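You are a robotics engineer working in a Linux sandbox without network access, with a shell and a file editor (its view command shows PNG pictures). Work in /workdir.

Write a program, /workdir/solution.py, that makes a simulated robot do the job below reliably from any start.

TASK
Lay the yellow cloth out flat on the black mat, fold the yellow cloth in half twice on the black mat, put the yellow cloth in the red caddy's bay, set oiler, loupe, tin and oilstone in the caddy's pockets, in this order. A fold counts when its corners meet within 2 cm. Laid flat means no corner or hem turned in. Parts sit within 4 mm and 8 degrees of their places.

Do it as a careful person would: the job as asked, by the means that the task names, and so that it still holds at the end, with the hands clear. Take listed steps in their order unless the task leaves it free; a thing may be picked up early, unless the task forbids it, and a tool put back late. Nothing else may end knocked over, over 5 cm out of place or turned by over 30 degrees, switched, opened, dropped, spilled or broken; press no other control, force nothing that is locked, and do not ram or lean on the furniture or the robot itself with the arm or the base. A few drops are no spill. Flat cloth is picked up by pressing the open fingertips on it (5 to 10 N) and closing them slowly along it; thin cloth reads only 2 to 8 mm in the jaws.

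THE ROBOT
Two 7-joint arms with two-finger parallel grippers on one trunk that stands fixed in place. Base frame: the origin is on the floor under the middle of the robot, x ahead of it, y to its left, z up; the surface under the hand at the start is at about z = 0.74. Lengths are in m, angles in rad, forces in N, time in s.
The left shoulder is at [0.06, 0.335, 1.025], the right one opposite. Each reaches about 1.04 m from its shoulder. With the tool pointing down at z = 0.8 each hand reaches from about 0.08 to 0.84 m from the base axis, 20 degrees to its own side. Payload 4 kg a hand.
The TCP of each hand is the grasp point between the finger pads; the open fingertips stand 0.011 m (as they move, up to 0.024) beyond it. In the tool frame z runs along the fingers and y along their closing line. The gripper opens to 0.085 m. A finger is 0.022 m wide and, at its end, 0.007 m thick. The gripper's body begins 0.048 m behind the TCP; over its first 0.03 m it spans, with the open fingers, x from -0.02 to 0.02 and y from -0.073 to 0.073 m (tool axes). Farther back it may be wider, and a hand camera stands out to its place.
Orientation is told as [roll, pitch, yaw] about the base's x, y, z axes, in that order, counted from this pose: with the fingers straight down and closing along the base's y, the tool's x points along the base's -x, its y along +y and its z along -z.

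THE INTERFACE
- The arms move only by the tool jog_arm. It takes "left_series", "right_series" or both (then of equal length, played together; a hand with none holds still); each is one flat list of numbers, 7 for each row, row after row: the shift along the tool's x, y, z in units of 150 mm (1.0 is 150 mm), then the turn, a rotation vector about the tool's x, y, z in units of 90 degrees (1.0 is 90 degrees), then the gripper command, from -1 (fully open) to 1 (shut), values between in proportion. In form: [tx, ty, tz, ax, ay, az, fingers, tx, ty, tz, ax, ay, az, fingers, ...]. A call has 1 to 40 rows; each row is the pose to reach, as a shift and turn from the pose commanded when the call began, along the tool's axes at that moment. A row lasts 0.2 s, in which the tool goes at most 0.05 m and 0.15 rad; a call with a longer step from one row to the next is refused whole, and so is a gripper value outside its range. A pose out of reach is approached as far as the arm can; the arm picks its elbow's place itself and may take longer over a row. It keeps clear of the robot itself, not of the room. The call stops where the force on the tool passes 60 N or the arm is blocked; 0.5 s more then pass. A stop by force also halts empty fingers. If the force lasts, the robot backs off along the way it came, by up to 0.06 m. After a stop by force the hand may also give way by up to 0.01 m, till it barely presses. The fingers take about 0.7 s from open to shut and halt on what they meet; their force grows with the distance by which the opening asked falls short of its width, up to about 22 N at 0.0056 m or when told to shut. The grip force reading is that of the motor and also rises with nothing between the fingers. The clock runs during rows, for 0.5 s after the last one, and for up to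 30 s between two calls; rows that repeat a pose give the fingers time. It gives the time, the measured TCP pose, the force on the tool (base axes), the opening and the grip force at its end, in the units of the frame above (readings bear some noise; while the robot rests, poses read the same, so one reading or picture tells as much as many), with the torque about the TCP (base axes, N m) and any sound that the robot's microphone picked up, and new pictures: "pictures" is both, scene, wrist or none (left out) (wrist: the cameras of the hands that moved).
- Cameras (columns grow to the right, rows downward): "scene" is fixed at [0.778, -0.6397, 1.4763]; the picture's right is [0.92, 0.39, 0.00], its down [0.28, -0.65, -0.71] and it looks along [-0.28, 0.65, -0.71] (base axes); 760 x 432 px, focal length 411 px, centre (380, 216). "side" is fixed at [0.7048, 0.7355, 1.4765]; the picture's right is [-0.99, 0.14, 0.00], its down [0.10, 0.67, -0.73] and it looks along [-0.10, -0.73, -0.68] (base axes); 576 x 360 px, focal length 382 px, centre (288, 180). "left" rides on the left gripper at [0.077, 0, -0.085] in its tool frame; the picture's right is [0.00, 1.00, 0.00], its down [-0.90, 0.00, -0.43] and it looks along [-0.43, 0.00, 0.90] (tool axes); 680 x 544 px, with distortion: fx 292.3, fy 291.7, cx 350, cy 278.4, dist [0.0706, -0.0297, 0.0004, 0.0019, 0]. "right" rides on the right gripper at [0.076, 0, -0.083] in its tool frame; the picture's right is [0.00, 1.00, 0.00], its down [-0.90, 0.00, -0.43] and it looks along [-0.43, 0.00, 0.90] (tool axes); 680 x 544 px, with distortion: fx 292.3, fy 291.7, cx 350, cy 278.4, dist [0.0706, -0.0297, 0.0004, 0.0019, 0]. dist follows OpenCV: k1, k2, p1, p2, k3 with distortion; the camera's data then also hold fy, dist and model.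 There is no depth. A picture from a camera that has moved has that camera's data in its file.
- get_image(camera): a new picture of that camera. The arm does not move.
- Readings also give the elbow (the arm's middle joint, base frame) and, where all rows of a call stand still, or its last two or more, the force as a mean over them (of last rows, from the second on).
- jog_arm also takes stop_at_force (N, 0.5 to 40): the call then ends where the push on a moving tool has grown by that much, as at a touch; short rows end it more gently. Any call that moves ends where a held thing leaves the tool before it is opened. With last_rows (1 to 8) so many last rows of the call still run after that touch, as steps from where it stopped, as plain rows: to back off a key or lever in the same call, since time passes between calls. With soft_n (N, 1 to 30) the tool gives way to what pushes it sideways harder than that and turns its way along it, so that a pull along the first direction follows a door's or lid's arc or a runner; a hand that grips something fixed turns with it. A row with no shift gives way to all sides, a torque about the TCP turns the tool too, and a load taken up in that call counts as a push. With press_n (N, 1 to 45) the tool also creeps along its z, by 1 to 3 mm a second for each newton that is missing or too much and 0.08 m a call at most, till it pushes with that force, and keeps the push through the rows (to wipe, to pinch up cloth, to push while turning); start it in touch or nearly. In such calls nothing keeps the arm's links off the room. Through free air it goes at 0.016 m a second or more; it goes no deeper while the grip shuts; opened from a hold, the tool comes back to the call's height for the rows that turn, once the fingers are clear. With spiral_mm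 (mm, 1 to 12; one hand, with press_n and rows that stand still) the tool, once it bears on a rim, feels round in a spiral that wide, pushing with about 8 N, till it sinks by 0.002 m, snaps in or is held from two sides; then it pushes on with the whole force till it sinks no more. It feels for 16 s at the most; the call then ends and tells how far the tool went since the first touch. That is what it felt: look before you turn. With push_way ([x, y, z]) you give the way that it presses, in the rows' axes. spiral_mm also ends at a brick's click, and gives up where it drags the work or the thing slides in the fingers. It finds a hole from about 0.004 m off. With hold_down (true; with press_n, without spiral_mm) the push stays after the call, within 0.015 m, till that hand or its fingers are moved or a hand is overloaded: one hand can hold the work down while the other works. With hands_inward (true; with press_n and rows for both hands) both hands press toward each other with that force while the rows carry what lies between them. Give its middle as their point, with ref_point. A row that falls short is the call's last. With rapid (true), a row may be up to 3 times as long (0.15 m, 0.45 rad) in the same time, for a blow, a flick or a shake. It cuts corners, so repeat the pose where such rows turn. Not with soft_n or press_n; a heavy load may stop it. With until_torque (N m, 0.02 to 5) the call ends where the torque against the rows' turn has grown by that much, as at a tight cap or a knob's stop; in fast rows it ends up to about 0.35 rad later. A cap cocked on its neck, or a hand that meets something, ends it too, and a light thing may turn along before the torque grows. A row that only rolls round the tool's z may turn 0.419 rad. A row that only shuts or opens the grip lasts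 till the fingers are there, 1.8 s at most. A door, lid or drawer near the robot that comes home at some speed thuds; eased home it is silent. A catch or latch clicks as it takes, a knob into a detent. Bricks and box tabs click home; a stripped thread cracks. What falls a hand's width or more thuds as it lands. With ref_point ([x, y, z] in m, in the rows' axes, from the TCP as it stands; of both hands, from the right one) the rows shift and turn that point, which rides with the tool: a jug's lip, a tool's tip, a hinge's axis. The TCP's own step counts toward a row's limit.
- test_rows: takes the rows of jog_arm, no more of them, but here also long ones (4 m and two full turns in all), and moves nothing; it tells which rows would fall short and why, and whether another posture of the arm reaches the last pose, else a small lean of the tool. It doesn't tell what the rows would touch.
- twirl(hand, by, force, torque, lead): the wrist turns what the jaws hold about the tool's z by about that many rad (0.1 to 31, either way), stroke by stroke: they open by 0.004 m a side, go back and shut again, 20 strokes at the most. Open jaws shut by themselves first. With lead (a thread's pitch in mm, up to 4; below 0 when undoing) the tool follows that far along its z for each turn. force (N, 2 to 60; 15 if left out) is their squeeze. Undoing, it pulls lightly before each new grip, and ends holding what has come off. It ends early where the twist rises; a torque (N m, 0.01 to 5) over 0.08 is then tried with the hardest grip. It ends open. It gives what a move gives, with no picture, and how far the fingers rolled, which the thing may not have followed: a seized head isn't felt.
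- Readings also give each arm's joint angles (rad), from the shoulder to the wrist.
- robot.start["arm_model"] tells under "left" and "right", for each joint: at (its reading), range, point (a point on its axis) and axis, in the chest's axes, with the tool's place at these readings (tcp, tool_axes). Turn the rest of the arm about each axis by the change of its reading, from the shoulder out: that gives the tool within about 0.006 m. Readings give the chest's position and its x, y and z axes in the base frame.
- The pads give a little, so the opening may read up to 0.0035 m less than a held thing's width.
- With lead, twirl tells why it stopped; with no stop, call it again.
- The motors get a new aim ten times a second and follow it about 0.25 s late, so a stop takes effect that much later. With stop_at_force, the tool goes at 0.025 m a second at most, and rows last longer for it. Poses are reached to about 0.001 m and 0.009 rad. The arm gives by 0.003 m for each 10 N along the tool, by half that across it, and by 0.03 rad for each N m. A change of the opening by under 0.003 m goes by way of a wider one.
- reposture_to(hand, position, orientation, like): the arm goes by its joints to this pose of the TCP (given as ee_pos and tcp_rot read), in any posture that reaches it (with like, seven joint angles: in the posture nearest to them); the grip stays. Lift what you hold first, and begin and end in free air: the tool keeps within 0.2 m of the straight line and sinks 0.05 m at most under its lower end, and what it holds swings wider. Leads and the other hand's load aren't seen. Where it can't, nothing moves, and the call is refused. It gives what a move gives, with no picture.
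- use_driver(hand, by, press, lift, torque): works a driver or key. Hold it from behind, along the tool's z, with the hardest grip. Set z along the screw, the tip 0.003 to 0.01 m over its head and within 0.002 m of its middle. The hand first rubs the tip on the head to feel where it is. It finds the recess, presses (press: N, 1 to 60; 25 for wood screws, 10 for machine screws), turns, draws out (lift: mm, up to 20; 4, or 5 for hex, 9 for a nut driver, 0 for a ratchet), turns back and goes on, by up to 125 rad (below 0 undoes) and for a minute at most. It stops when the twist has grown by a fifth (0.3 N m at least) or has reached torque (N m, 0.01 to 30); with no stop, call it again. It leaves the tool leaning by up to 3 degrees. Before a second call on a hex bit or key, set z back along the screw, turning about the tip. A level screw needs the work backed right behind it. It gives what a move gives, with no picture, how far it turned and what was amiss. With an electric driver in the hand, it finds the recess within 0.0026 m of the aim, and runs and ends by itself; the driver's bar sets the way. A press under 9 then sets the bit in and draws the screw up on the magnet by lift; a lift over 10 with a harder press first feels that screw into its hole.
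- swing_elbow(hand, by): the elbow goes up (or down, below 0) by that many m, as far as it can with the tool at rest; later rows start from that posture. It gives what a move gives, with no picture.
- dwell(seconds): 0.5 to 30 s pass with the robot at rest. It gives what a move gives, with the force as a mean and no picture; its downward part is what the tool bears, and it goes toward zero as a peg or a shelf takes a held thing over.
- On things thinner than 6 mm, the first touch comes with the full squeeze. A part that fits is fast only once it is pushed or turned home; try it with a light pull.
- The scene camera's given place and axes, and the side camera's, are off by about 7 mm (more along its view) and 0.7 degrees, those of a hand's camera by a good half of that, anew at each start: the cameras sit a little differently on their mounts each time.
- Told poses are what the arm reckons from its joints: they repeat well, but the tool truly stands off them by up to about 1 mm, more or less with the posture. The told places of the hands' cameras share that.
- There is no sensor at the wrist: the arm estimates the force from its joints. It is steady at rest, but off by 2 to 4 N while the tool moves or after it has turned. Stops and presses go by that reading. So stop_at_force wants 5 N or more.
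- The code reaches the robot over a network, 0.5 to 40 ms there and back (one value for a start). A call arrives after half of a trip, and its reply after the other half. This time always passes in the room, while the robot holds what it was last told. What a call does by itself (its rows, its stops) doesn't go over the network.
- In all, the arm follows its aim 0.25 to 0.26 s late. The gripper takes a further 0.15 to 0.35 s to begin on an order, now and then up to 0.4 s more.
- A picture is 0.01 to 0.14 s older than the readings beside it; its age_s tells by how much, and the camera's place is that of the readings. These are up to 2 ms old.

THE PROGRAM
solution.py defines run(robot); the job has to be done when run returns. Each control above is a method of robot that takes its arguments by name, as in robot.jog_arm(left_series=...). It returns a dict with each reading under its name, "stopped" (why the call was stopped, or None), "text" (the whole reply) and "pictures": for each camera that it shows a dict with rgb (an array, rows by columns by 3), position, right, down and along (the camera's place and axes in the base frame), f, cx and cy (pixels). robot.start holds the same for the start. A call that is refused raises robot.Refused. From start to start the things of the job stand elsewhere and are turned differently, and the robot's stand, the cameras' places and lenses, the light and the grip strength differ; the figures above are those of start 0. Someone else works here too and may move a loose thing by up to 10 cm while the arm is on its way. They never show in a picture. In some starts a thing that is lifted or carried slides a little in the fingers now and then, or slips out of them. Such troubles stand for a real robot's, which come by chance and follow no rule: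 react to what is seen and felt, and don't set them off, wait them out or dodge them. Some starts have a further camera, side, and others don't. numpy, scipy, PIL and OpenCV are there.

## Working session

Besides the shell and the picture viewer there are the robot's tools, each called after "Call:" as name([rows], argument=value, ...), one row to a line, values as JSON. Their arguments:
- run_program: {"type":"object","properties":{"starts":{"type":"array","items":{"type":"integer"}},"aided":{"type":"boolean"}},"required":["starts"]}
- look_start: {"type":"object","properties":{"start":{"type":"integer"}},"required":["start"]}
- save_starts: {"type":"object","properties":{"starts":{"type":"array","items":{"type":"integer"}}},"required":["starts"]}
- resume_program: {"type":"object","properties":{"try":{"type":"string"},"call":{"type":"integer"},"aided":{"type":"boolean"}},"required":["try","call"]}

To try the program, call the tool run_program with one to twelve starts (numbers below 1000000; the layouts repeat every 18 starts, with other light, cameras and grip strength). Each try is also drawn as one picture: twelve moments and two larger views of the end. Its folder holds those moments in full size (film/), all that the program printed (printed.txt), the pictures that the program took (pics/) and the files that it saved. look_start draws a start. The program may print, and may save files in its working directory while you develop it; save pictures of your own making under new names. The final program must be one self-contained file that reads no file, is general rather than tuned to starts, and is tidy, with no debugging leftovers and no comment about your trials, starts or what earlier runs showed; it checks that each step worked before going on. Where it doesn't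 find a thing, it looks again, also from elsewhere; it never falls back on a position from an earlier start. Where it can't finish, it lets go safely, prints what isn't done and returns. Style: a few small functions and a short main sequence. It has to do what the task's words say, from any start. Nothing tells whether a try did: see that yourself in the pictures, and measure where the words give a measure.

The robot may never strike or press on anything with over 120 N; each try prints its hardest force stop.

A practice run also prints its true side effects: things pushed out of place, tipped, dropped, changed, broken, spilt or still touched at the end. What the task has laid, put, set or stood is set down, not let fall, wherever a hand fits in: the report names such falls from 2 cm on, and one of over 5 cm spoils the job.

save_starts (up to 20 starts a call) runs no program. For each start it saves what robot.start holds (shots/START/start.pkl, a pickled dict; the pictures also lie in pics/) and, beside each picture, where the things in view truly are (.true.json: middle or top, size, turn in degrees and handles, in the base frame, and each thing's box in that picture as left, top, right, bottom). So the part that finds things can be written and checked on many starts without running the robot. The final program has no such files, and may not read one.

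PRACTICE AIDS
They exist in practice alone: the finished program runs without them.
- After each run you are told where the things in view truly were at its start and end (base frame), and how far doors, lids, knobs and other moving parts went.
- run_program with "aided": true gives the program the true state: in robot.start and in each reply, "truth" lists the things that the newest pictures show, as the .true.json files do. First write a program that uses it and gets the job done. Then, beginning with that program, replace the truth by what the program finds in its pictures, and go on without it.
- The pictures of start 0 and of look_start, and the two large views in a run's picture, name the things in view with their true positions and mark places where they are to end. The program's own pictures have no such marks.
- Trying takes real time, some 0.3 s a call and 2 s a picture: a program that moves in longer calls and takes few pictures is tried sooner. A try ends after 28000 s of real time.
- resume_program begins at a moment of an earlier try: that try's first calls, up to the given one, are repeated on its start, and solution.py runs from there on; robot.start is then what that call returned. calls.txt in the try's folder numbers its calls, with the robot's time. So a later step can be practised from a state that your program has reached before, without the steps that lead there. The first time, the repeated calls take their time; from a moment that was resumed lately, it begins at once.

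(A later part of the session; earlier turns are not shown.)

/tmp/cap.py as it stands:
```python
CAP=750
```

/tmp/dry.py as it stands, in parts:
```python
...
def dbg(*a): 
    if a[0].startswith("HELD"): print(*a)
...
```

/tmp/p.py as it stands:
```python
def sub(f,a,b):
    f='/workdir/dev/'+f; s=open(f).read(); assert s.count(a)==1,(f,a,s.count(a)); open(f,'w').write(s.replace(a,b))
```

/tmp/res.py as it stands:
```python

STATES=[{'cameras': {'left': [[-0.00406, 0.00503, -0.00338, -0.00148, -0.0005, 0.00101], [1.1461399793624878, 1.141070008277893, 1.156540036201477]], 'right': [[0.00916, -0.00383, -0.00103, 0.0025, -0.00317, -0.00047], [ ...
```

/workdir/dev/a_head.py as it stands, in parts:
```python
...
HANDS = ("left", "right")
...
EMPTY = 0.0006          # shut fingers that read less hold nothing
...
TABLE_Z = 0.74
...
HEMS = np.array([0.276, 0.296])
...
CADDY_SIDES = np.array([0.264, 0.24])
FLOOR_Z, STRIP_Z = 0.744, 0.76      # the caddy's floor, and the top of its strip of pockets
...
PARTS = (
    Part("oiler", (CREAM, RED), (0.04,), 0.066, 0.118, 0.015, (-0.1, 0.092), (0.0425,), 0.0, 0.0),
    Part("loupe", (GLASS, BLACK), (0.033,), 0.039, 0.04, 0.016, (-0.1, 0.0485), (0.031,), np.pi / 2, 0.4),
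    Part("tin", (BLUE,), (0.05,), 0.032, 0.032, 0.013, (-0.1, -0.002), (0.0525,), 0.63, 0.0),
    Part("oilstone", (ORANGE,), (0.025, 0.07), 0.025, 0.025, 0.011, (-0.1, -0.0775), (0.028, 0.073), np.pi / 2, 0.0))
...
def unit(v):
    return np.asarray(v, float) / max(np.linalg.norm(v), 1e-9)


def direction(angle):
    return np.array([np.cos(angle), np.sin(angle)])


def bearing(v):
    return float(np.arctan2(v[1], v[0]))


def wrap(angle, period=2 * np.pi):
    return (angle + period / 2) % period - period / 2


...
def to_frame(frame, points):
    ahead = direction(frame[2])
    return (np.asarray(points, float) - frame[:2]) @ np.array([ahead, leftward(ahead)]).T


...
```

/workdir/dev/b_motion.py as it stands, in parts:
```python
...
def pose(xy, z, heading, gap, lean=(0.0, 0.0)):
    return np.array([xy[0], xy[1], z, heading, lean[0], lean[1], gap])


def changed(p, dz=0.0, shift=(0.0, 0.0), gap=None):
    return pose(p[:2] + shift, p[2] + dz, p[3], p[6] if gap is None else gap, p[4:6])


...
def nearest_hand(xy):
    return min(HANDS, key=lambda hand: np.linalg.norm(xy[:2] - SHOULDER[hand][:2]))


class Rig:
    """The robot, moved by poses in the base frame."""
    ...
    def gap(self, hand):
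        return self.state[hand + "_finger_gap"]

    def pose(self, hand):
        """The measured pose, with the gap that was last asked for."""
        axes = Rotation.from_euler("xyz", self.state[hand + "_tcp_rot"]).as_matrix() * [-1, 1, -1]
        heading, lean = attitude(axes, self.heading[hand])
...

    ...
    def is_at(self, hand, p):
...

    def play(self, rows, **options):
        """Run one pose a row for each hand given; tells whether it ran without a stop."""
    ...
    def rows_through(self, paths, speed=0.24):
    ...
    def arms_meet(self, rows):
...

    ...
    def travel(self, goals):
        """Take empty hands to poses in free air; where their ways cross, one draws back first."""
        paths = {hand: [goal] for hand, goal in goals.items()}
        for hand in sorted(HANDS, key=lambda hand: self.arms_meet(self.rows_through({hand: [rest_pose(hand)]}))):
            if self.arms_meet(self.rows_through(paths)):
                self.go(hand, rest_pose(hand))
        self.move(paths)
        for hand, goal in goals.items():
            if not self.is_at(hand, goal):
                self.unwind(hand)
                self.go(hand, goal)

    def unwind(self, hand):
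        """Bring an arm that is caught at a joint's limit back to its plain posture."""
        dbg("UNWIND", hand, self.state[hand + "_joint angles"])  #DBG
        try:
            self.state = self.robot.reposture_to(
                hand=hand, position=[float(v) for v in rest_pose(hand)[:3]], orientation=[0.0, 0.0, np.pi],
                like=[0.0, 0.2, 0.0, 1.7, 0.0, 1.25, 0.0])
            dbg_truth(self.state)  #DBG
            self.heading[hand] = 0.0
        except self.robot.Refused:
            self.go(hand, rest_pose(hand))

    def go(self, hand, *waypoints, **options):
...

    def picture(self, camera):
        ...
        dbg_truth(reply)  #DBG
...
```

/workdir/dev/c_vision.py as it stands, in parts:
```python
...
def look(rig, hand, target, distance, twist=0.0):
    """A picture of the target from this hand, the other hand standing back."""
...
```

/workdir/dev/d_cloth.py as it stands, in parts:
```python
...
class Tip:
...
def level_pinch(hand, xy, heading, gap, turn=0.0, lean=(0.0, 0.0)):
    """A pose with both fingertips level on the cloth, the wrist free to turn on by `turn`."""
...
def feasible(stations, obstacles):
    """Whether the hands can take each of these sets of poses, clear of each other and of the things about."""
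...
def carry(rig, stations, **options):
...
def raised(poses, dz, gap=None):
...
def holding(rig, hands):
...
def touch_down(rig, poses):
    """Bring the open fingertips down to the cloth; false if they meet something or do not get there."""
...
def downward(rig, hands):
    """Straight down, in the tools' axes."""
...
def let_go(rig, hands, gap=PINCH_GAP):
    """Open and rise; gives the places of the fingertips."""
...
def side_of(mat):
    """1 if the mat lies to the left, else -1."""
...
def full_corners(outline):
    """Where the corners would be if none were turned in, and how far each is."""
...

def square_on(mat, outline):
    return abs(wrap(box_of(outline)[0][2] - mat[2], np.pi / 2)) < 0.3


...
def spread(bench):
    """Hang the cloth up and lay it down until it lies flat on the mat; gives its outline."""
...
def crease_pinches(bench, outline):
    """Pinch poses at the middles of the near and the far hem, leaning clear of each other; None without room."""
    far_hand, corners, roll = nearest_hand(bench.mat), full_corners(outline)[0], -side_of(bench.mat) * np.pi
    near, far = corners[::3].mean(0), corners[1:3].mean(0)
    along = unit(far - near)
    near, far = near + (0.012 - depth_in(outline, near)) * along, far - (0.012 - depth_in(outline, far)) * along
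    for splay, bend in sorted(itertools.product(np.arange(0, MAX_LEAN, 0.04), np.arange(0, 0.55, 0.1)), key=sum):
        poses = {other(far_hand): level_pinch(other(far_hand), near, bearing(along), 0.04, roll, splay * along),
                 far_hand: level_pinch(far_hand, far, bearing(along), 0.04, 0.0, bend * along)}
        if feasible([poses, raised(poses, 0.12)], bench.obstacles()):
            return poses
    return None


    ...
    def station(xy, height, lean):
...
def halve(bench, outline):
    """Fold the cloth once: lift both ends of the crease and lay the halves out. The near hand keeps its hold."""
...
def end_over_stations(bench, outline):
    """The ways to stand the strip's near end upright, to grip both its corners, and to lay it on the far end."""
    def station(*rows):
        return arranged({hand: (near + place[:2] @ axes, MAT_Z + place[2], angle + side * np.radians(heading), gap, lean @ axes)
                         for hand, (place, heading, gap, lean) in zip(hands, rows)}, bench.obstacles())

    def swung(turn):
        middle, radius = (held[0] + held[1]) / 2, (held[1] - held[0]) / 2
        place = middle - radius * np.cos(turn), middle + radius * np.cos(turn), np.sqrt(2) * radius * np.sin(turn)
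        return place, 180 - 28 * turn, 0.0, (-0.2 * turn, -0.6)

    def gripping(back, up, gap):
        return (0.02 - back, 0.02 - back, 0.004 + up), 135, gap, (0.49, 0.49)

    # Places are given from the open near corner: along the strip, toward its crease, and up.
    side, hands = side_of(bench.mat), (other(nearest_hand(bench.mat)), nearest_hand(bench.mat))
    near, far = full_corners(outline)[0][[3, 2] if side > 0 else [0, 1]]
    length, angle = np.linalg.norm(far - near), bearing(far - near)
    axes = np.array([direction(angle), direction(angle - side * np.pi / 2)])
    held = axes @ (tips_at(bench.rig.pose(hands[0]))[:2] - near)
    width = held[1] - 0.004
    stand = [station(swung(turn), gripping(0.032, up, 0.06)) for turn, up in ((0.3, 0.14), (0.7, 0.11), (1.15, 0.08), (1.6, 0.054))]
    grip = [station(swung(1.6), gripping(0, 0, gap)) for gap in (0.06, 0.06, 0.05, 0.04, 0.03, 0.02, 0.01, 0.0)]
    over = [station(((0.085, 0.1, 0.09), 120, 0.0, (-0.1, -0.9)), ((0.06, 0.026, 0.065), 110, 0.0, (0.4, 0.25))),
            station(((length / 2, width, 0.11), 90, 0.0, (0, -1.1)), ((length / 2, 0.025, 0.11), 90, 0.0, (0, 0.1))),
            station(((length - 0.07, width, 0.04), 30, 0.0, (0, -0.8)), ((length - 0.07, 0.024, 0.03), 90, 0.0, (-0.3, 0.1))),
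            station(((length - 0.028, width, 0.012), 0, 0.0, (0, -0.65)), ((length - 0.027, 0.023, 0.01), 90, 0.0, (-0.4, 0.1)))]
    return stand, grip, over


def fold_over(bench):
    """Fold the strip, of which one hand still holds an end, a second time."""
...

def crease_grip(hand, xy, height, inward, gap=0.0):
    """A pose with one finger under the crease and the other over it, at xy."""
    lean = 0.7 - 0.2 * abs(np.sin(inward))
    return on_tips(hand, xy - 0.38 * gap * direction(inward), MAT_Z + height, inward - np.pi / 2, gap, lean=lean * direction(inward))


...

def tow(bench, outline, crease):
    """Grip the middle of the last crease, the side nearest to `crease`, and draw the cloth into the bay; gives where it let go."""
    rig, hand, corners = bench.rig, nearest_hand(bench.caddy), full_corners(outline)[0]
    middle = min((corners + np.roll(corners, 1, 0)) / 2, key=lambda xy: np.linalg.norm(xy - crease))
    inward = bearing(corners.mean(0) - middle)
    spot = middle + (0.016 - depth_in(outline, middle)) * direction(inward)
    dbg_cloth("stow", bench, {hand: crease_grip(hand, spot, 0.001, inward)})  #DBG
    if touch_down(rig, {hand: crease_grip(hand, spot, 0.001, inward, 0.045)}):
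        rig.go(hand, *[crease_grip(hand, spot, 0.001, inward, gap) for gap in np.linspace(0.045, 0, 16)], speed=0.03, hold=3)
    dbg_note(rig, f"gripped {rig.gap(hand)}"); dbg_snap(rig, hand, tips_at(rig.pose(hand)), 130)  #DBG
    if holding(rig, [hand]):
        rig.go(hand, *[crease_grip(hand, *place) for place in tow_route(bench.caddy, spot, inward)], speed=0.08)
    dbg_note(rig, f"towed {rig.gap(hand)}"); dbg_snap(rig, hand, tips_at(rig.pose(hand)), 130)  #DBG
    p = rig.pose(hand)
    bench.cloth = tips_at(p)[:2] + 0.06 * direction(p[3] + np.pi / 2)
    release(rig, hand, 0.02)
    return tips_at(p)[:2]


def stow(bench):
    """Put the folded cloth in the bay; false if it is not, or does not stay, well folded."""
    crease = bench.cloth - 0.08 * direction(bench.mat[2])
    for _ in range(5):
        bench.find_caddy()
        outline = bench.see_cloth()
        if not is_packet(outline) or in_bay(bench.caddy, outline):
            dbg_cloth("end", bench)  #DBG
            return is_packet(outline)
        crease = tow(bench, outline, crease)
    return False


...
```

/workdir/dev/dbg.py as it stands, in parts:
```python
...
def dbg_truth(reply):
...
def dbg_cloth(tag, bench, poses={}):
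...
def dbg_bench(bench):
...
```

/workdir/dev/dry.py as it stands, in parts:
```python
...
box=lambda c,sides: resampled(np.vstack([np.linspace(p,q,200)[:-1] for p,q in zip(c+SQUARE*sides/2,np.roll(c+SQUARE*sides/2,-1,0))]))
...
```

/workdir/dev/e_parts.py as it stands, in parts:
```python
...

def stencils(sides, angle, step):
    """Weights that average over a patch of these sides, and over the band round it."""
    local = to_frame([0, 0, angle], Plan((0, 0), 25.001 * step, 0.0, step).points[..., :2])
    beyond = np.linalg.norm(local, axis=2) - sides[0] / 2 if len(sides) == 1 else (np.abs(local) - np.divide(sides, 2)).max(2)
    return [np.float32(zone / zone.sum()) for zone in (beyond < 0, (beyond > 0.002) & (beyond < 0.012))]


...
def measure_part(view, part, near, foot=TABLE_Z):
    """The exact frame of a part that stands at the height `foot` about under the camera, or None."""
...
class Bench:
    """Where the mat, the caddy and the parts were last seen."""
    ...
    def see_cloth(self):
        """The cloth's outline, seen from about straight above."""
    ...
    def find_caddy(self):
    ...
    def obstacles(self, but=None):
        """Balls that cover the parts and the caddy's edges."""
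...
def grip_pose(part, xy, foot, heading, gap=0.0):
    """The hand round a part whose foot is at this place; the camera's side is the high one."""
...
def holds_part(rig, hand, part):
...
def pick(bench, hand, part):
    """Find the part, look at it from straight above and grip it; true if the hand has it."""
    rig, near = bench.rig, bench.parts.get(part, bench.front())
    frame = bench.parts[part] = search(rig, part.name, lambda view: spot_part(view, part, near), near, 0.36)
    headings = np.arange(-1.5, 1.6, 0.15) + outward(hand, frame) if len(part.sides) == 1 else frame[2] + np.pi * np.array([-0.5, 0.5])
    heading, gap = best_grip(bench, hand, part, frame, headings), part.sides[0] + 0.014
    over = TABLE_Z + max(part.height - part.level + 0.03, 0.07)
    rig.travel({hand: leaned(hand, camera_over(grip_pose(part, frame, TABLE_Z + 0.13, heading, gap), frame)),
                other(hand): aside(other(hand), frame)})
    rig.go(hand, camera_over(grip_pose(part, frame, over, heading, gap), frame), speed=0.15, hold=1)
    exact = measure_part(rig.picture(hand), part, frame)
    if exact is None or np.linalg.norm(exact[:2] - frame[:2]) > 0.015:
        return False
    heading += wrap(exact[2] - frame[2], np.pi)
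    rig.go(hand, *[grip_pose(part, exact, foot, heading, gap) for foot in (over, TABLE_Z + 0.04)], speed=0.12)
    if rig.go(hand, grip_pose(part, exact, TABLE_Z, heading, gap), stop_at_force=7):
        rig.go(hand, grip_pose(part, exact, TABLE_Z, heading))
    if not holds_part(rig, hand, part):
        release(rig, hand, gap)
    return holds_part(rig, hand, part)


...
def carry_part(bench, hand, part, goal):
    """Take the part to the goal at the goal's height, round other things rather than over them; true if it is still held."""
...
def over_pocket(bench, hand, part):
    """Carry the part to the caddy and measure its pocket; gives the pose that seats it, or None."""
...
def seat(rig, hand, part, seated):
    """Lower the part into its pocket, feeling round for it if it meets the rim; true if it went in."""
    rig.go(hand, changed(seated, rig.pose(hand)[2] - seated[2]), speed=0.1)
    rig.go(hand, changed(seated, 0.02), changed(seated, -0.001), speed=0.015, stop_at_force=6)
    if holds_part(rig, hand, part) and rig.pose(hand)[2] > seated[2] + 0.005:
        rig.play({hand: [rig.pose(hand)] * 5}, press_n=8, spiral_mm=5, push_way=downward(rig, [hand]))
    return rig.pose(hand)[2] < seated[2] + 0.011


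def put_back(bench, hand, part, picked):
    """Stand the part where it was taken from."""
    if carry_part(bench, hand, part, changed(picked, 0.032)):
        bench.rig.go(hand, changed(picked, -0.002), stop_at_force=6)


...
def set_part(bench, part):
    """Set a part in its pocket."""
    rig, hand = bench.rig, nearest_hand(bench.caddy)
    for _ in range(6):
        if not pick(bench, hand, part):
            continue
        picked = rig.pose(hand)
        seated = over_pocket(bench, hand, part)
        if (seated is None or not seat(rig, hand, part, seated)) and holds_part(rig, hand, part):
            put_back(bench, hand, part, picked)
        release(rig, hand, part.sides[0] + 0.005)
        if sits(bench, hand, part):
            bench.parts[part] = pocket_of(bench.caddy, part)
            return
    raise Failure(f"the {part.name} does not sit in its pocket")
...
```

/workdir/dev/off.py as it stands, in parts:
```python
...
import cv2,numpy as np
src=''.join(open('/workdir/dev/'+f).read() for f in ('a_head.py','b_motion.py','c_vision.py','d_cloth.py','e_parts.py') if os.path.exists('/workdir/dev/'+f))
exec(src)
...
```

```bash
cd /workdir; cat dev/seq.py; python3 dev/seq.py 300 6 101_start0:7:15 101_start15:3:12 101_start16:4:11; ls runs/101_start0/pics | tail -40 | tr '\n' ' '
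```

```text
import sys,glob,cv2,numpy as np
# seq.py width cols dirs... : one block of rows per try
w,cols=int(sys.argv[1]),int(sys.argv[2]); rows=[]
for d in sys.argv[3:]:
    d,_,k=d.partition(':')
    fs=sorted(glob.glob(f'/workdir/runs/{d}/d*.jpg'))
    if k: fs=eval(f'fs[{k}]')
    ims=[cv2.resize(cv2.imread(f),(w,w),interpolation=cv2.INTER_AREA) for f in fs]
    for f,i in zip(fs,ims): cv2.putText(i,d.split('start')[1]+'/'+f[-6:-4],(2,11),0,0.4,(0,255,0),1)
    while len(ims)%cols: ims.append(ims[0]*0)
    rows+=[np.hstack(ims[i:i+cols]) for i in range(0,len(ims),cols)]
cv2.imwrite('/tmp/m.png',np.vstack(rows))
243_right.json 243_right.png 246_right.json 246_right.png 251_right.json 251_right.png 258_right.json 258_right.png 260_right.json 260_right.png 262_right.json 262_right.png 265_right.json 265_right.png 270_right.json 270_right.png 277_right.json 277_right.png 279_right.json 279_right.png 281_right.json 281_right.png 284_right.json 284_right.png 289_right.json 289_right.png 297_right.json 297_right.png 299_right.json 299_right.png 301_right.json 301_right.png 304_right.json 304_right.png 309_right.json 309_right.png 316_right.json 316_right.png 318_right.json 318_right.png 
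```

View /tmp/m.png

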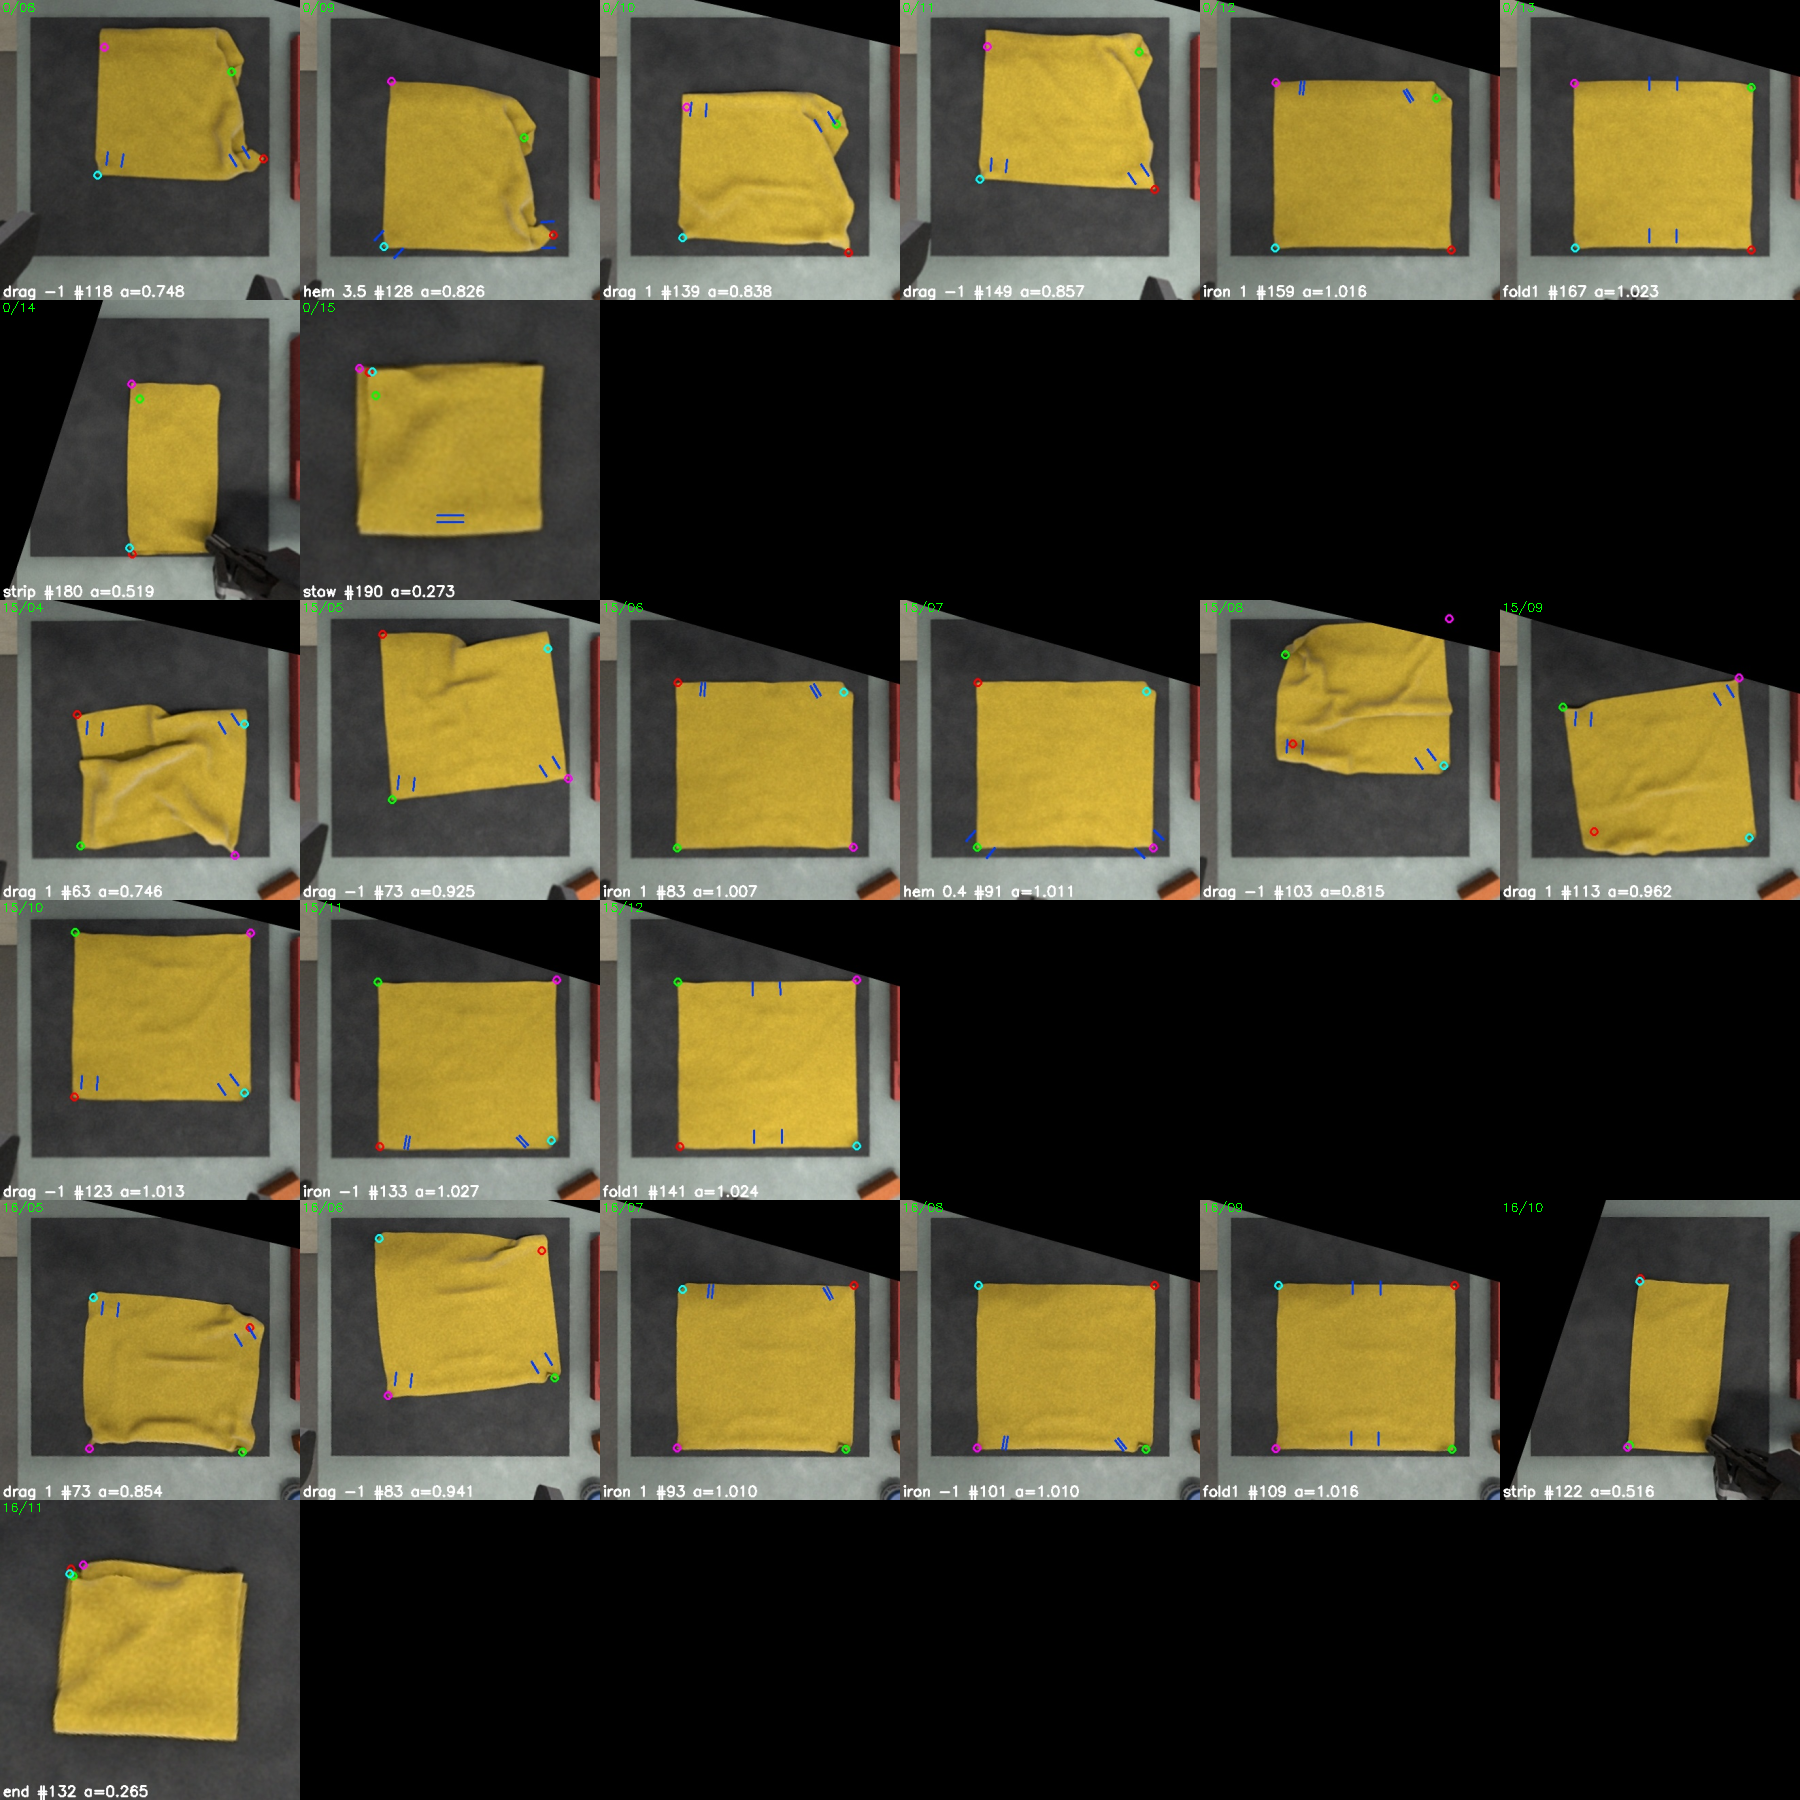

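```bash
cd /workdir; cp -r dev dev_bak7; python3 - <<'E'
exec(open('/tmp/p.py').read())
# 1 fold-2 approach
sub('d_cloth.py','''station(((length - 0.07, width, 0.04), 30, 0.0, (0, -0.8)), ((length - 0.07, 0.024, 0.03), 90, 0.0, (-0.3, 0.1))),
            station(((length - 0.028, width, 0.012), 0, 0.0, (0, -0.65)), ((length - 0.027, 0.023, 0.01), 90, 0.0, (-0.4, 0.1)))]''',
'''station(((length - 0.058, width, 0.055), 35, 0.0, (0, -0.9)), ((length - 0.061, 0.024, 0.055), 90, 0.0, (-0.3, 0.1))),
            station(((length - 0.023, width, 0.012), 0, 0.0, (0, -0.65)), ((length - 0.029, 0.023, 0.01), 90, 0.0, (-0.4, 0.1)))]''')
# 2 bias
sub('d_cloth.py','''    near, far = corners[::3].mean(0), corners[1:3].mean(0)
    along = unit(far - near)
''','''    # The half that comes to lie below is given a little more.
    near, far = np.array([corners[::3].mean(0), corners[1:3].mean(0)]) + [0, 0.004 * side_of(bench.mat)]
    along = unit(far - near)
''')
# 3 tow
sub('d_cloth.py','''def crease_grip(hand, xy, height, inward, gap=0.0):
    """A pose with one finger under the crease and the other over it, at xy."""
    lean = 0.7 - 0.2 * abs(np.sin(inward))
''','''def crease_grip(hand, slant, xy, height, inward, gap=0.0):
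    """A pose with one finger under the crease and the other over it, at xy."""
    lean = slant * (0.7 - 0.2 * abs(np.sin(inward)))
''')
sub('d_cloth.py','def tow(bench, outline, crease):','def tow(bench, outline, crease, slant, height):')
sub('d_cloth.py','''{hand: crease_grip(hand, spot, 0.001, inward)})  #DBG
    if touch_down(rig, {hand: crease_grip(hand, spot, 0.001, inward, 0.045)}):
        rig.go(hand, *[crease_grip(hand, spot, 0.001, inward, gap) for gap in np.linspace(0.045, 0, 16)], speed=0.03, hold=3)
''','''{hand: crease_grip(hand, slant, spot, 0.001, inward)})  #DBG
    closing = [crease_grip(hand, slant, spot, height, inward, gap) for gap in np.linspace(0.045, 0, 16)]
    if touch_down(rig, {hand: closing[0]}):
        rig.go(hand, *closing, speed=0.03, hold=3)
''')
sub('d_cloth.py','''    if holding(rig, [hand]):
        rig.go(hand, *[crease_grip(hand, *place)''','''    if holding(rig, [hand]) and rig.gap(hand) > 3 * EMPTY:
        rig.go(hand, *[crease_grip(hand, slant, *place)''')
sub('d_cloth.py','''    for _ in range(5):
        bench.find_caddy()''','''    for slant, height in ((1, 0.001), (1, -0.001), (0.5, -0.001), (0.2, -0.001), (1, 0.0), (0.5, 0.0)):
        bench.find_caddy()''')
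sub('d_cloth.py','crease = tow(bench, outline, crease)','crease = tow(bench, outline, crease, slant, height)')
# 4 unwind
sub('b_motion.py','''        paths = {hand: [goal] for hand, goal in goals.items()}
        for hand in sorted''','''        paths = {hand: [goal] for hand, goal in goals.items()}
        for hand in goals:
            if self.state[hand + "_joint angles"][5] < -0.5:
                self.unwind(hand)
        for hand in sorted''')
sub('b_motion.py','''            if not self.is_at(hand, goal):
                self.unwind(hand)
                self.go(hand, goal)
''','''            if not self.is_at(hand, goal) and not self.arms_meet(self.rows_through({hand: [goal]})):
                self.go(hand, goal)
        for hand, goal in goals.items():
            if not self.is_at(hand, goal):
                self.unwind(hand)
                self.go(hand, goal)
''')
sub('b_motion.py','''"""Bring an arm that is caught at a joint's limit back to its plain posture."""''','''"""Bring an arm whose wrist is bent backward, or that is caught at a joint's limit, to its plain posture."""''')
# 5 parts
sub('e_parts.py','''    """Lower the part into its pocket, feeling round for it if it meets the rim; true if it went in."""
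    rig.go(hand, changed(seated, rig.pose(hand)[2] - seated[2]), speed=0.1)
    rig.go(hand, changed(seated, 0.02), changed(seated, -0.001), speed=0.015, stop_at_force=6)
    if holds_part(rig, hand, part) and rig.pose(hand)[2] > seated[2] + 0.005:
        rig.play({hand: [rig.pose(hand)] * 5}, press_n=8, spiral_mm=5, push_way=downward(rig, [hand]))
    return rig.pose(hand)[2] < seated[2] + 0.011
''','''    """Lower the part into its pocket, trying a little to the side whenever it meets the rim; true if it went in."""
    rig.go(hand, changed(seated, rig.pose(hand)[2] - seated[2]), speed=0.1)
    for reach, turn in [(0, 0), *itertools.product((0.0017, 0.0035), (0, 4, 2, 6, 1, 5, 3, 7))]:
        aim = changed(seated, 0, reach * direction(seated[3] + turn * np.pi / 4))
        rig.go(hand, changed(aim, 0.02), changed(aim, -0.001), speed=0.015, stop_at_force=6)
        if rig.pose(hand)[2] < seated[2] + 0.005 or not holds_part(rig, hand, part):
            break
        rig.go(hand, changed(aim, 0.02), speed=0.05)
    return rig.pose(hand)[2] < seated[2] + 0.005
''')
E
grep -n "#2[0-9][0-9] \|PART\|POCKET\|SEEN" runs/101_start15/log.txt | sed -n '/PART oilstone/,$p' | cut -c1-260 | head -40
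```

```text
245:PART oilstone #238 [0.4191, -0.0192, 0.5316] err [0.1, -0.2] [0.74, 0.765] 0 over 0.0 share 1.0
246:  #239 t=486.9 real=957  | r [0.419, -0.019, 0.818, 2.109, -0.001, 0.003] gap=0.0396 F=[1.5, 1.0, 2.4]
247:  #240 t=489.0 real=959 {'stop_at_force': 7} | r [0.419, -0.019, 0.779, 2.102, -0.002, 0.003] gap=0.0396 F=[-1.4, -0.4, -0.3]
248:  #241 t=490.2 real=960  | r [0.419, -0.019, 0.779, 2.102, -0.003, -0.004] gap=0.0252 F=[-1.8, 0.0, 0.7]
249:  #242 t=494.2 real=963  | r [0.506, -0.16, 0.81, 1.847, -0.001, 0.002] gap=0.0 F=[-1.5, -1.4, -1.2] MISS 0.180 q=[-0.272, 1.07, -1.197, 1.693, 1.077, 1.185, 0.62] stopped in row 17 (right hand): the held thing left the tool; the commanded pose is now the 
250:  #243 t=495.5 real=964  | r [0.505, -0.159, 0.81, 1.847, -0.001, 0.004] gap=0.03 F=[-1.8, -0.4, -0.8]
251:  #244 t=497.4 real=965  | r [0.505, -0.16, 0.94, 1.847, -0.001, 0.004] gap=0.03 F=[-1.8, -1.2, -2.4]
252:  #245 t=501.4 real=967  | r [0.635, -0.167, 1.078, 0.285, 0.001, -0.002] gap=0.0851 F=[-0.9, -0.9, -1.2] | l [0.45, 0.201, 1.0, -0.332, 0.002, -0.001] gap=0.0851 F=[-0.5, 0.4, 0.1]
254:  #247 t=504.1 real=970  | r [0.527, -0.25, 0.9, 0.184, -0.001, -0.003] gap=0.0851 F=[-1.0, -0.3, -1.3] | l [0.449, 0.123, 1.0, -0.498, -0.004, 0.0] gap=0.0851 F=[0.1, 0.9, 0.3]
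255:  #249 t=506.6 real=973  | r [0.395, -0.041, 1.018, 0.714, 0.004, 0.0] gap=0.0851 F=[-0.7, -0.9, -1.1] | l [0.451, 0.34, 1.0, 0.016, -0.0, 0.005] gap=0.0851 F=[-1.5, -0.2, 0.0]
256:  #251 t=510.7 real=977  | r [0.504, -0.182, 0.908, 1.92, 0.001, 0.004] gap=0.0392 F=[-1.6, -0.6, -1.1] | l [0.45, 0.25, 1.0, -0.22, 0.005, -0.005] gap=0.0851 F=[-0.7, 0.5, 0.6]
257:  #252 t=512.5 real=978  | r [0.503, -0.183, 0.849, 1.925, -0.004, 0.001] gap=0.0392 F=[-1.0, -1.1, -1.3]
258:PART oilstone #253 [0.477, -0.1114, 0.362] err [-1.0, -0.4] [0.74, 0.765] 0 over -0.0 share 1.0
259:  #254 t=514.4 real=980  | r [0.477, -0.111, 0.818, 1.932, 0.002, -0.005] gap=0.0392 F=[-1.8, -0.1, -1.6]
260:  #255 t=516.4 real=982 {'stop_at_force': 7} | r [0.477, -0.112, 0.779, 1.934, -0.004, 0.004] gap=0.0392 F=[0.0, 0.0, -0.6]
261:  #256 t=517.6 real=982  | r [0.477, -0.111, 0.778, 1.934, 0.005, -0.0] gap=0.0248 F=[-0.3, 0.1, -0.2]
262:  #257 t=519.6 real=984  | r [0.504, -0.157, 0.811, 1.847, 0.001, -0.005] gap=0.0 F=[-0.2, -1.5, 0.6] MISS 0.183 q=[-0.276, 1.105, -1.255, 1.695, 1.124, 1.237, 0.581] stopped in row 7 (right hand): the held thing left the tool; the commanded pose is now th
263:  #258 t=520.8 real=985  | r [0.503, -0.156, 0.811, 1.849, 0.003, -0.002] gap=0.03 F=[-0.9, 0.0, 0.4]
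264:  #259 t=522.6 real=986  | r [0.504, -0.156, 0.942, 1.849, 0.002, -0.001] gap=0.03 F=[0.2, -1.6, -0.4]
265:  #260 t=525.8 real=988  | r [0.636, -0.168, 1.078, 0.282, -0.006, 0.002] gap=0.0851 F=[1.6, 0.3, -0.2] | l [0.45, 0.2, 1.0, -0.332, -0.001, 0.003] gap=0.0851 F=[-1.0, 1.5, 1.1]
267:  #262 t=527.7 real=991  | r [0.525, -0.251, 0.9, 0.178, 0.006, -0.004] gap=0.0851 F=[1.5, -1.5, 0.5] | l [0.45, 0.124, 1.001, -0.498, 0.004, 0.003] gap=0.0851 F=[-1.0, 1.1, 0.3]
268:  #264 t=529.9 real=993  | r [0.45, -0.127, 1.018, 0.493, -0.005, 0.001] gap=0.0851 F=[0.9, -1.1, 0.5] | l [0.451, 0.249, 0.999, -0.215, 0.001, -0.004] gap=0.0851 F=[-2.1, 0.1, 0.2]
269:  #266 t=534.2 real=997  | r [0.506, -0.18, 0.909, 1.918, 0.003, -0.001] gap=0.0389 F=[1.7, 0.2, 0.6] | l [0.449, 0.251, 1.0, -0.215, -0.007, -0.001] gap=0.0851 F=[-0.6, -0.4, 1.1]
270:  #267 t=535.5 real=998  | r [0.505, -0.181, 0.849, 1.927, 0.003, -0.001] gap=0.0389 F=[0.6, -1.5, -0.1]
271:PART oilstone #268 [0.4799, -0.1108, 0.3596] err [-0.1, 0.2] [0.74, 0.765] 0 over -0.1 share 1.0
272:  #269 t=537.4 real=1001  | r [0.48, -0.11, 0.818, 1.927, 0.001, -0.002] gap=0.0389 F=[0.9, 0.5, 0.1]
273:  #270 t=539.5 real=1003 {'stop_at_force': 7} | r [0.48, -0.111, 0.779, 1.928, -0.008, 0.0] gap=0.0389 F=[-0.3, -2.2, 1.7]
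274:  #271 t=540.7 real=1004  | r [0.48, -0.111, 0.779, 1.936, 0.001, -0.002] gap=0.0252 F=[-0.4, -1.5, 1.5]
275:  #272 t=544.8 real=1008  | r [0.6, -0.312, 0.81, 1.566, 0.002, 0.005] gap=0.0252 F=[-0.1, -0.7, 0.3]
276:POCKET oilstone [-1.7  0.1 10.5] -0.9 1.0
277:  #274 t=546.2 real=1011  | r [0.598, -0.237, 0.81, 1.566, -0.0, 0.0] gap=0.0252 F=[0.1, -1.3, -0.2]
278:  #275 t=548.3 real=1013 {'stop_at_force': 6} | r [0.599, -0.235, 0.796, 1.566, -0.0, 0.0] gap=0.0248 F=[-1.2, 0.0, -0.1] stopped in row 8 (right hand): the force on the tool changed by as much as was asked; the commanded pose now lies on the row's line, a
279:  #276 t=555.2 real=1022 {'press_n': 8, 'spiral_mm': 5, 'push_way': [-0.0, -0.0, 1.0]} | r [0.6, -0.238, 0.789, 1.578, -0.001, 0.077] gap=0.0248 F=[-0.5, 0.3, -1.0] the right tool went since the first touch: [0.0011, -0.003, -0.0066] stopped in row 5 (righ
280:  #277 t=556.4 real=1023  | r [0.6, -0.238, 0.789, 1.578, -0.001, 0.077] gap=0.0303 F=[-0.4, 0.2, -0.9]
281:  #278 t=558.2 real=1025  | r [0.599, -0.24, 0.92, 1.578, -0.001, 0.077] gap=0.0303 F=[-0.5, 0.1, -1.5]
282:  #279 t=561.0 real=1027  | r [0.634, -0.167, 1.077, 0.283, -0.001, -0.004] gap=0.0847 F=[0.2, 0.5, -1.1] | l [0.45, 0.201, 1.0, -0.331, -0.004, 0.001] gap=0.0851 F=[-1.0, 1.8, 0.8]
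284:  #281 t=562.9 real=1030  | r [0.531, -0.25, 0.9, 0.185, 0.005, -0.001] gap=0.0847 F=[-0.9, 0.3, -1.5] | l [0.45, 0.123, 1.0, -0.493, -0.0, -0.0] gap=0.0851 F=[-0.9, 1.7, 0.7]
285:PART oilstone #282 [0.5988, -0.2364, 0.0078] err [-1.2, -0.4] [0.744, 0.783] 12 over 1.0 share 1.0
286:  #283 t=565.1 real=1032  | r [0.452, -0.126, 1.018, 0.487, -0.001, 0.003] gap=0.0847 F=[0.1, 0.4, -1.4] | l [0.451, 0.25, 1.0, -0.22, 0.007, -0.002] gap=0.0851 F=[-1.2, -0.4, 0.1]
287:  #285 t=568.8 real=1036  | r [0.603, -0.311, 0.909, 1.574, 0.003, -0.004] gap=0.0396 F=[-1.0, 0.8, -2.6] | l [0.45, 0.125, 1.001, -0.492, -0.005, -0.005] gap=0.0851 F=[0.1, 0.4, -0.3]
```

```bash
cd /workdir; python3 - <<'E'
exec(open('/tmp/p.py').read())
sub('e_parts.py','''    exact = measure_part(rig.picture(hand), part, frame)
    if exact is None or np.linalg.norm(exact[:2] - frame[:2]) > 0.015:
        return False
    heading += wrap(exact[2] - frame[2], np.pi)
    rig.go(hand, *[grip_pose(part, exact, foot, heading, gap) for foot in (over, TABLE_Z + 0.04)], speed=0.12)
    if rig.go(hand, grip_pose(part, exact, TABLE_Z, heading, gap), stop_at_force=7):
        rig.go(hand, grip_pose(part, exact, TABLE_Z, heading))
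''','''    view = rig.picture(hand)
    for foot in np.linspace(FLOOR_Z, STRIP_Z, 3) if on_caddy(bench.caddy, frame) else [TABLE_Z]:
        exact = measure_part(view, part, frame, foot)
        if exact is not None:
            break
    if exact is None or np.linalg.norm(exact[:2] - frame[:2]) > 0.015:
        return False
    heading += wrap(exact[2] - frame[2], np.pi)
    rig.go(hand, *[grip_pose(part, exact, z, heading, gap) for z in (over, foot + 0.04)], speed=0.12)
    if rig.go(hand, grip_pose(part, exact, foot, heading, gap), stop_at_force=7):
        rig.go(hand, grip_pose(part, exact, foot, heading))
''')
sub('e_parts.py','''def stencils(''','''def on_caddy(caddy, frame):
    return np.all(np.abs(to_frame(caddy, frame[:2])) < CADDY_SIDES / 2)


def stencils(''')
sub('e_parts.py','''    """Stand the part where it was taken from."""
    if carry_part(bench, hand, part, changed(picked, 0.032)):
        bench.rig.go(hand, changed(picked, -0.002), stop_at_force=6)''','''    """Stand the part where it was taken from the table."""
    if carry_part(bench, hand, part, changed(picked, 0.032)):
        bench.rig.go(hand, changed(picked, -0.008), speed=0.015, stop_at_force=6)''')
sub('e_parts.py','''    """Set a part in its pocket."""
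    rig, hand = bench.rig, nearest_hand(bench.caddy)
    for _ in range(6):
        if not pick(bench, hand, part):
            continue
        picked = rig.pose(hand)
        seated = over_pocket(bench, hand, part)
''','''    """Set a part in its pocket; one that has come to lie badly in the caddy is first stood on the table again."""
    rig, hand, picked = bench.rig, nearest_hand(bench.caddy), None
    for _ in range(10):
        if not pick(bench, hand, part):
            continue
        seated = None
        if picked is None or not on_caddy(bench.caddy, bench.parts[part]):
            picked = rig.pose(hand)
            seated = over_pocket(bench, hand, part)
''')
sub('d_cloth.py','''def square_on(''','''def uncurl(bench, outline, way, least=0.0175):
    """Stroke the near (-1) or far (1) corners down and arch them between the fingertips, which takes out their curl."""
    def station(depth, gap):
        return {hand: level_pinch(hand, corner + depth * unit(corners.mean(0) - corner), bearing(corners.mean(0) - corner) + np.pi / 2, gap)
                for hand, corner in zip(HANDS, corners[[3, 0] if way < 0 else [2, 1]])}

    corners = full_corners(outline)[0]
    starts, ends = station(0.055, 0.028), station(0.023, 0.028)
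    dbg_cloth(f"nip {way} {least}", bench, ends)  #DBG
    if feasible([starts, ends], bench.obstacles()):
        if touch_down(bench.rig, starts):
            stations = [raised(starts, -0.001)]
            for hand in HANDS:
                stroke = changed(starts[hand], 0.003), changed(ends[hand], 0.003), changed(ends[hand], -0.001)
                stations += [{**stations[-1], hand: p} for p in stroke]
            gaps = np.linspace(0.028, least, int((0.028 - least) / 0.0034) + 1)
            stations += [raised(ends, -0.001, gap) for gap in (*gaps, least, least, *gaps[::-1])]
            carry(bench.rig, stations[1:], speed=0.03, hold=1)
        let_go(bench.rig, HANDS, 0.028)
    else: dbg("Failure nip infeasible")  #DBG


def square_on(''')
E
cat > dev/e40.py <<'E'

def side_looks(bench):
    for dy in (0.17, -0.17):
        look(bench.rig, nearest_hand(bench.mat), bench.cloth + [0.05, dy], 0.42); dbg("SIDELOOK", _N[0])

@guarded
def run(robot):
    rig = Rig(robot); dbg_truth(robot.start); _N[0] = 0
    bench = Bench(rig); dbg_bench(bench)
    kind = int(robot.start["pictures"]["scene"]["position"][0] * 1e4) % 2
    outline = spread(bench)
    side_looks(bench)
    for least in ((0.021, 0.014), (0.0175, 0.007))[kind]:
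        for way in (1, -1):
            uncurl(bench, outline, way, least)
            outline = bench.see_cloth()
    if halve(bench, outline) and fold_over(bench) and stow(bench):
        for part in PARTS:
            set_part(bench, part); dbg("DONE", part.name[:4])
E
echo CAP=640 >/tmp/cap.py; dev/mk.sh /tmp/cap.py dev/e40.py; cat dev/dry.py | head -70
```

```text
UNDEFINED stand_back in put_cloth_away
unused: ['put_cloth_away', 'resumed', 'CAP']
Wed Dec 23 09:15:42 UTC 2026
import sys,time; sys.path.insert(0,'/workdir/dev')
exec(open('/workdir/dev/off.py').read()); exec(open('/workdir/dev/fake.py').read())
exec(open('/tmp/res.py').read())
def dbg_call(rig,rows,first,options):
    for k in range(first,min(first+40,len(next(iter(rows.values()))))):
        ps={**rig.poses(),**{h:r[k] for h,r in rows.items()}}
        W[0]=min(W[0],arms_apart(ps)); W[1]=max(W[1],max(stretch(h,p) for h,p in ps.items())); W[2]=min(W[2],min(clearance(body(h,p),b.obstacles()) for h,p in ps.items()))
        W[3]=max(W[3],max(abs(p[3]-outward(h,arm_joints(h,p)[1])) for h,p in ps.items()))
        W[4]=min(W[4],min((body(h,p)[:,2]-body(h,p)[:,3]-MAT_Z)[[0,1,6,7,10,11]].min() for h,p in ps.items()))
dbg_note=dbg_snap=dbg_truth=lambda *a:None
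box=lambda c,sides: resampled(np.vstack([np.linspace(p,q,200)[:-1] for p,q in zip(c+SQUARE*sides/2,np.roll(c+SQUARE*sides/2,-1,0))]))
def part(f):
    W[:]=[1,0,1,0,1]; t=time.time()
    try: r=f()
    except Failure as e: import traceback; return str(e)+traceback.format_exc().split('\n')[-7]
    return f"{r if r is None or np.size(r)==1 else ''} {np.round(W,3).tolist()} {time.time()-t:.0f}s"
for s in map(int,sys.argv[1:] or range(18)):
    b=bench_of(s); b.rig=Rig(Fake(s)); W=[1,0,1,0,1]; b.rig.travel({h:rest_pose(h) for h in HANDS}); sd=side_of(b.mat)
    r1=part(lambda: halve(b,box(b.mat[:2]+[-0.034,-0.025*sd],HEMS[::-1])))
    b.rig.picture=lambda h:None; spot_cloth=lambda v: box(b.cloth+[0,-0.03*sd],np.array([0.296,0.138]))
    r2=part(lambda: fold_over(b))
    r3=part(lambda: tow(b,box(b.cloth,np.array([0.148,0.14])),b.cloth-[0.08,0]))
    print(s,r1,'|',r2,'|',r3,flush=True)
```

```bash
cd /workdir; sed -i 's/b.cloth-\[0.08,0\]))/b.cloth-[0.08,0],1,0.001))/' dev/dry.py; sed -e '/r1=part/,$d' dev/dry.py > dev/dry2.py; cat >> dev/dry2.py <<'E'
    dbg=lambda *a: print(*a) if 'infeas' in str(a[0]) else None
    print(s,[part(lambda: uncurl(b,box(b.mat[:2]+[-0.034,-0.025*sd],HEMS[::-1]),way)) for way in (1,-1)],flush=True)
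E
python3 dev/dry2.py
```

```text
0 ['None [0.083, 0.717, 0.02, 0.829, 0.047] 0s', 'None [0.036, 0.71, 0.087, 1.483, 0.06] 0s']
1 ['None [0.045, 0.718, 0.048, 0.631, 0.061] 0s', 'None [0.036, 0.704, 0.037, 1.397, 0.06] 0s']
2 ['None [0.052, 0.718, 0.044, 0.69, 0.06] 0s', 'None [0.036, 0.707, 0.06, 1.468, 0.06] 0s']
3 ['None [0.069, 0.719, 0.033, 0.695, 0.059] 0s', 'None [0.036, 0.708, 0.052, 1.352, 0.06] 0s']
4 ['None [0.083, 0.717, 0.02, 0.829, 0.047] 0s', 'None [0.036, 0.71, 0.039, 1.483, 0.06] 0s']
5 ['None [0.083, 0.717, 0.02, 0.829, 0.047] 0s', 'None [0.036, 0.71, 0.043, 1.483, 0.06] 0s']
6 ['None [0.091, 0.718, 0.01, 0.906, 0.038] 0s', 'None [0.036, 0.711, 0.052, 1.54, 0.06] 0s']
7 ['None [0.052, 0.718, 0.044, 0.69, 0.06] 0s', 'None [0.036, 0.707, 0.066, 1.468, 0.06] 0s']
8 ['None [0.039, 0.719, 0.048, 0.572, 0.061] 0s', 'None [0.036, 0.703, 0.087, 1.318, 0.06] 0s']
9 ['None [0.069, 0.719, 0.033, 0.695, 0.059] 0s', 'None [0.036, 0.708, 0.045, 1.352, 0.06] 0s']
10 ['None [0.065, 0.718, 0.037, 0.637, 0.059] 0s', 'None [0.036, 0.706, 0.048, 1.277, 0.06] 0s']
11 ['None [0.083, 0.717, 0.02, 0.829, 0.047] 0s', 'None [0.036, 0.71, 0.063, 1.483, 0.06] 0s']
Failure nip infeasible
12 ['None [0.093, 0.719, 0.092, 0.992, 0.033] 0s', 'None [1, 0, 1, 0, 1] 0s']
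13 ['None [0.052, 0.718, 0.044, 0.69, 0.06] 0s', 'None [0.036, 0.707, 0.084, 1.468, 0.06] 0s']
14 ['None [0.069, 0.719, 0.033, 0.695, 0.059] 0s', 'None [0.036, 0.708, 0.087, 1.352, 0.06] 0s']
15 ['None [0.058, 0.718, 0.037, 0.76, 0.059] 0s', 'None [0.036, 0.705, 0.044, 1.533, 0.06] 0s']
16 ['None [0.083, 0.717, 0.02, 0.829, 0.047] 0s', 'None [0.036, 0.71, 0.058, 1.483, 0.06] 0s']
17 ['None [0.075, 0.719, 0.026, 0.758, 0.053] 0s', 'None [0.036, 0.708, 0.084, 1.42, 0.06] 0s']
```

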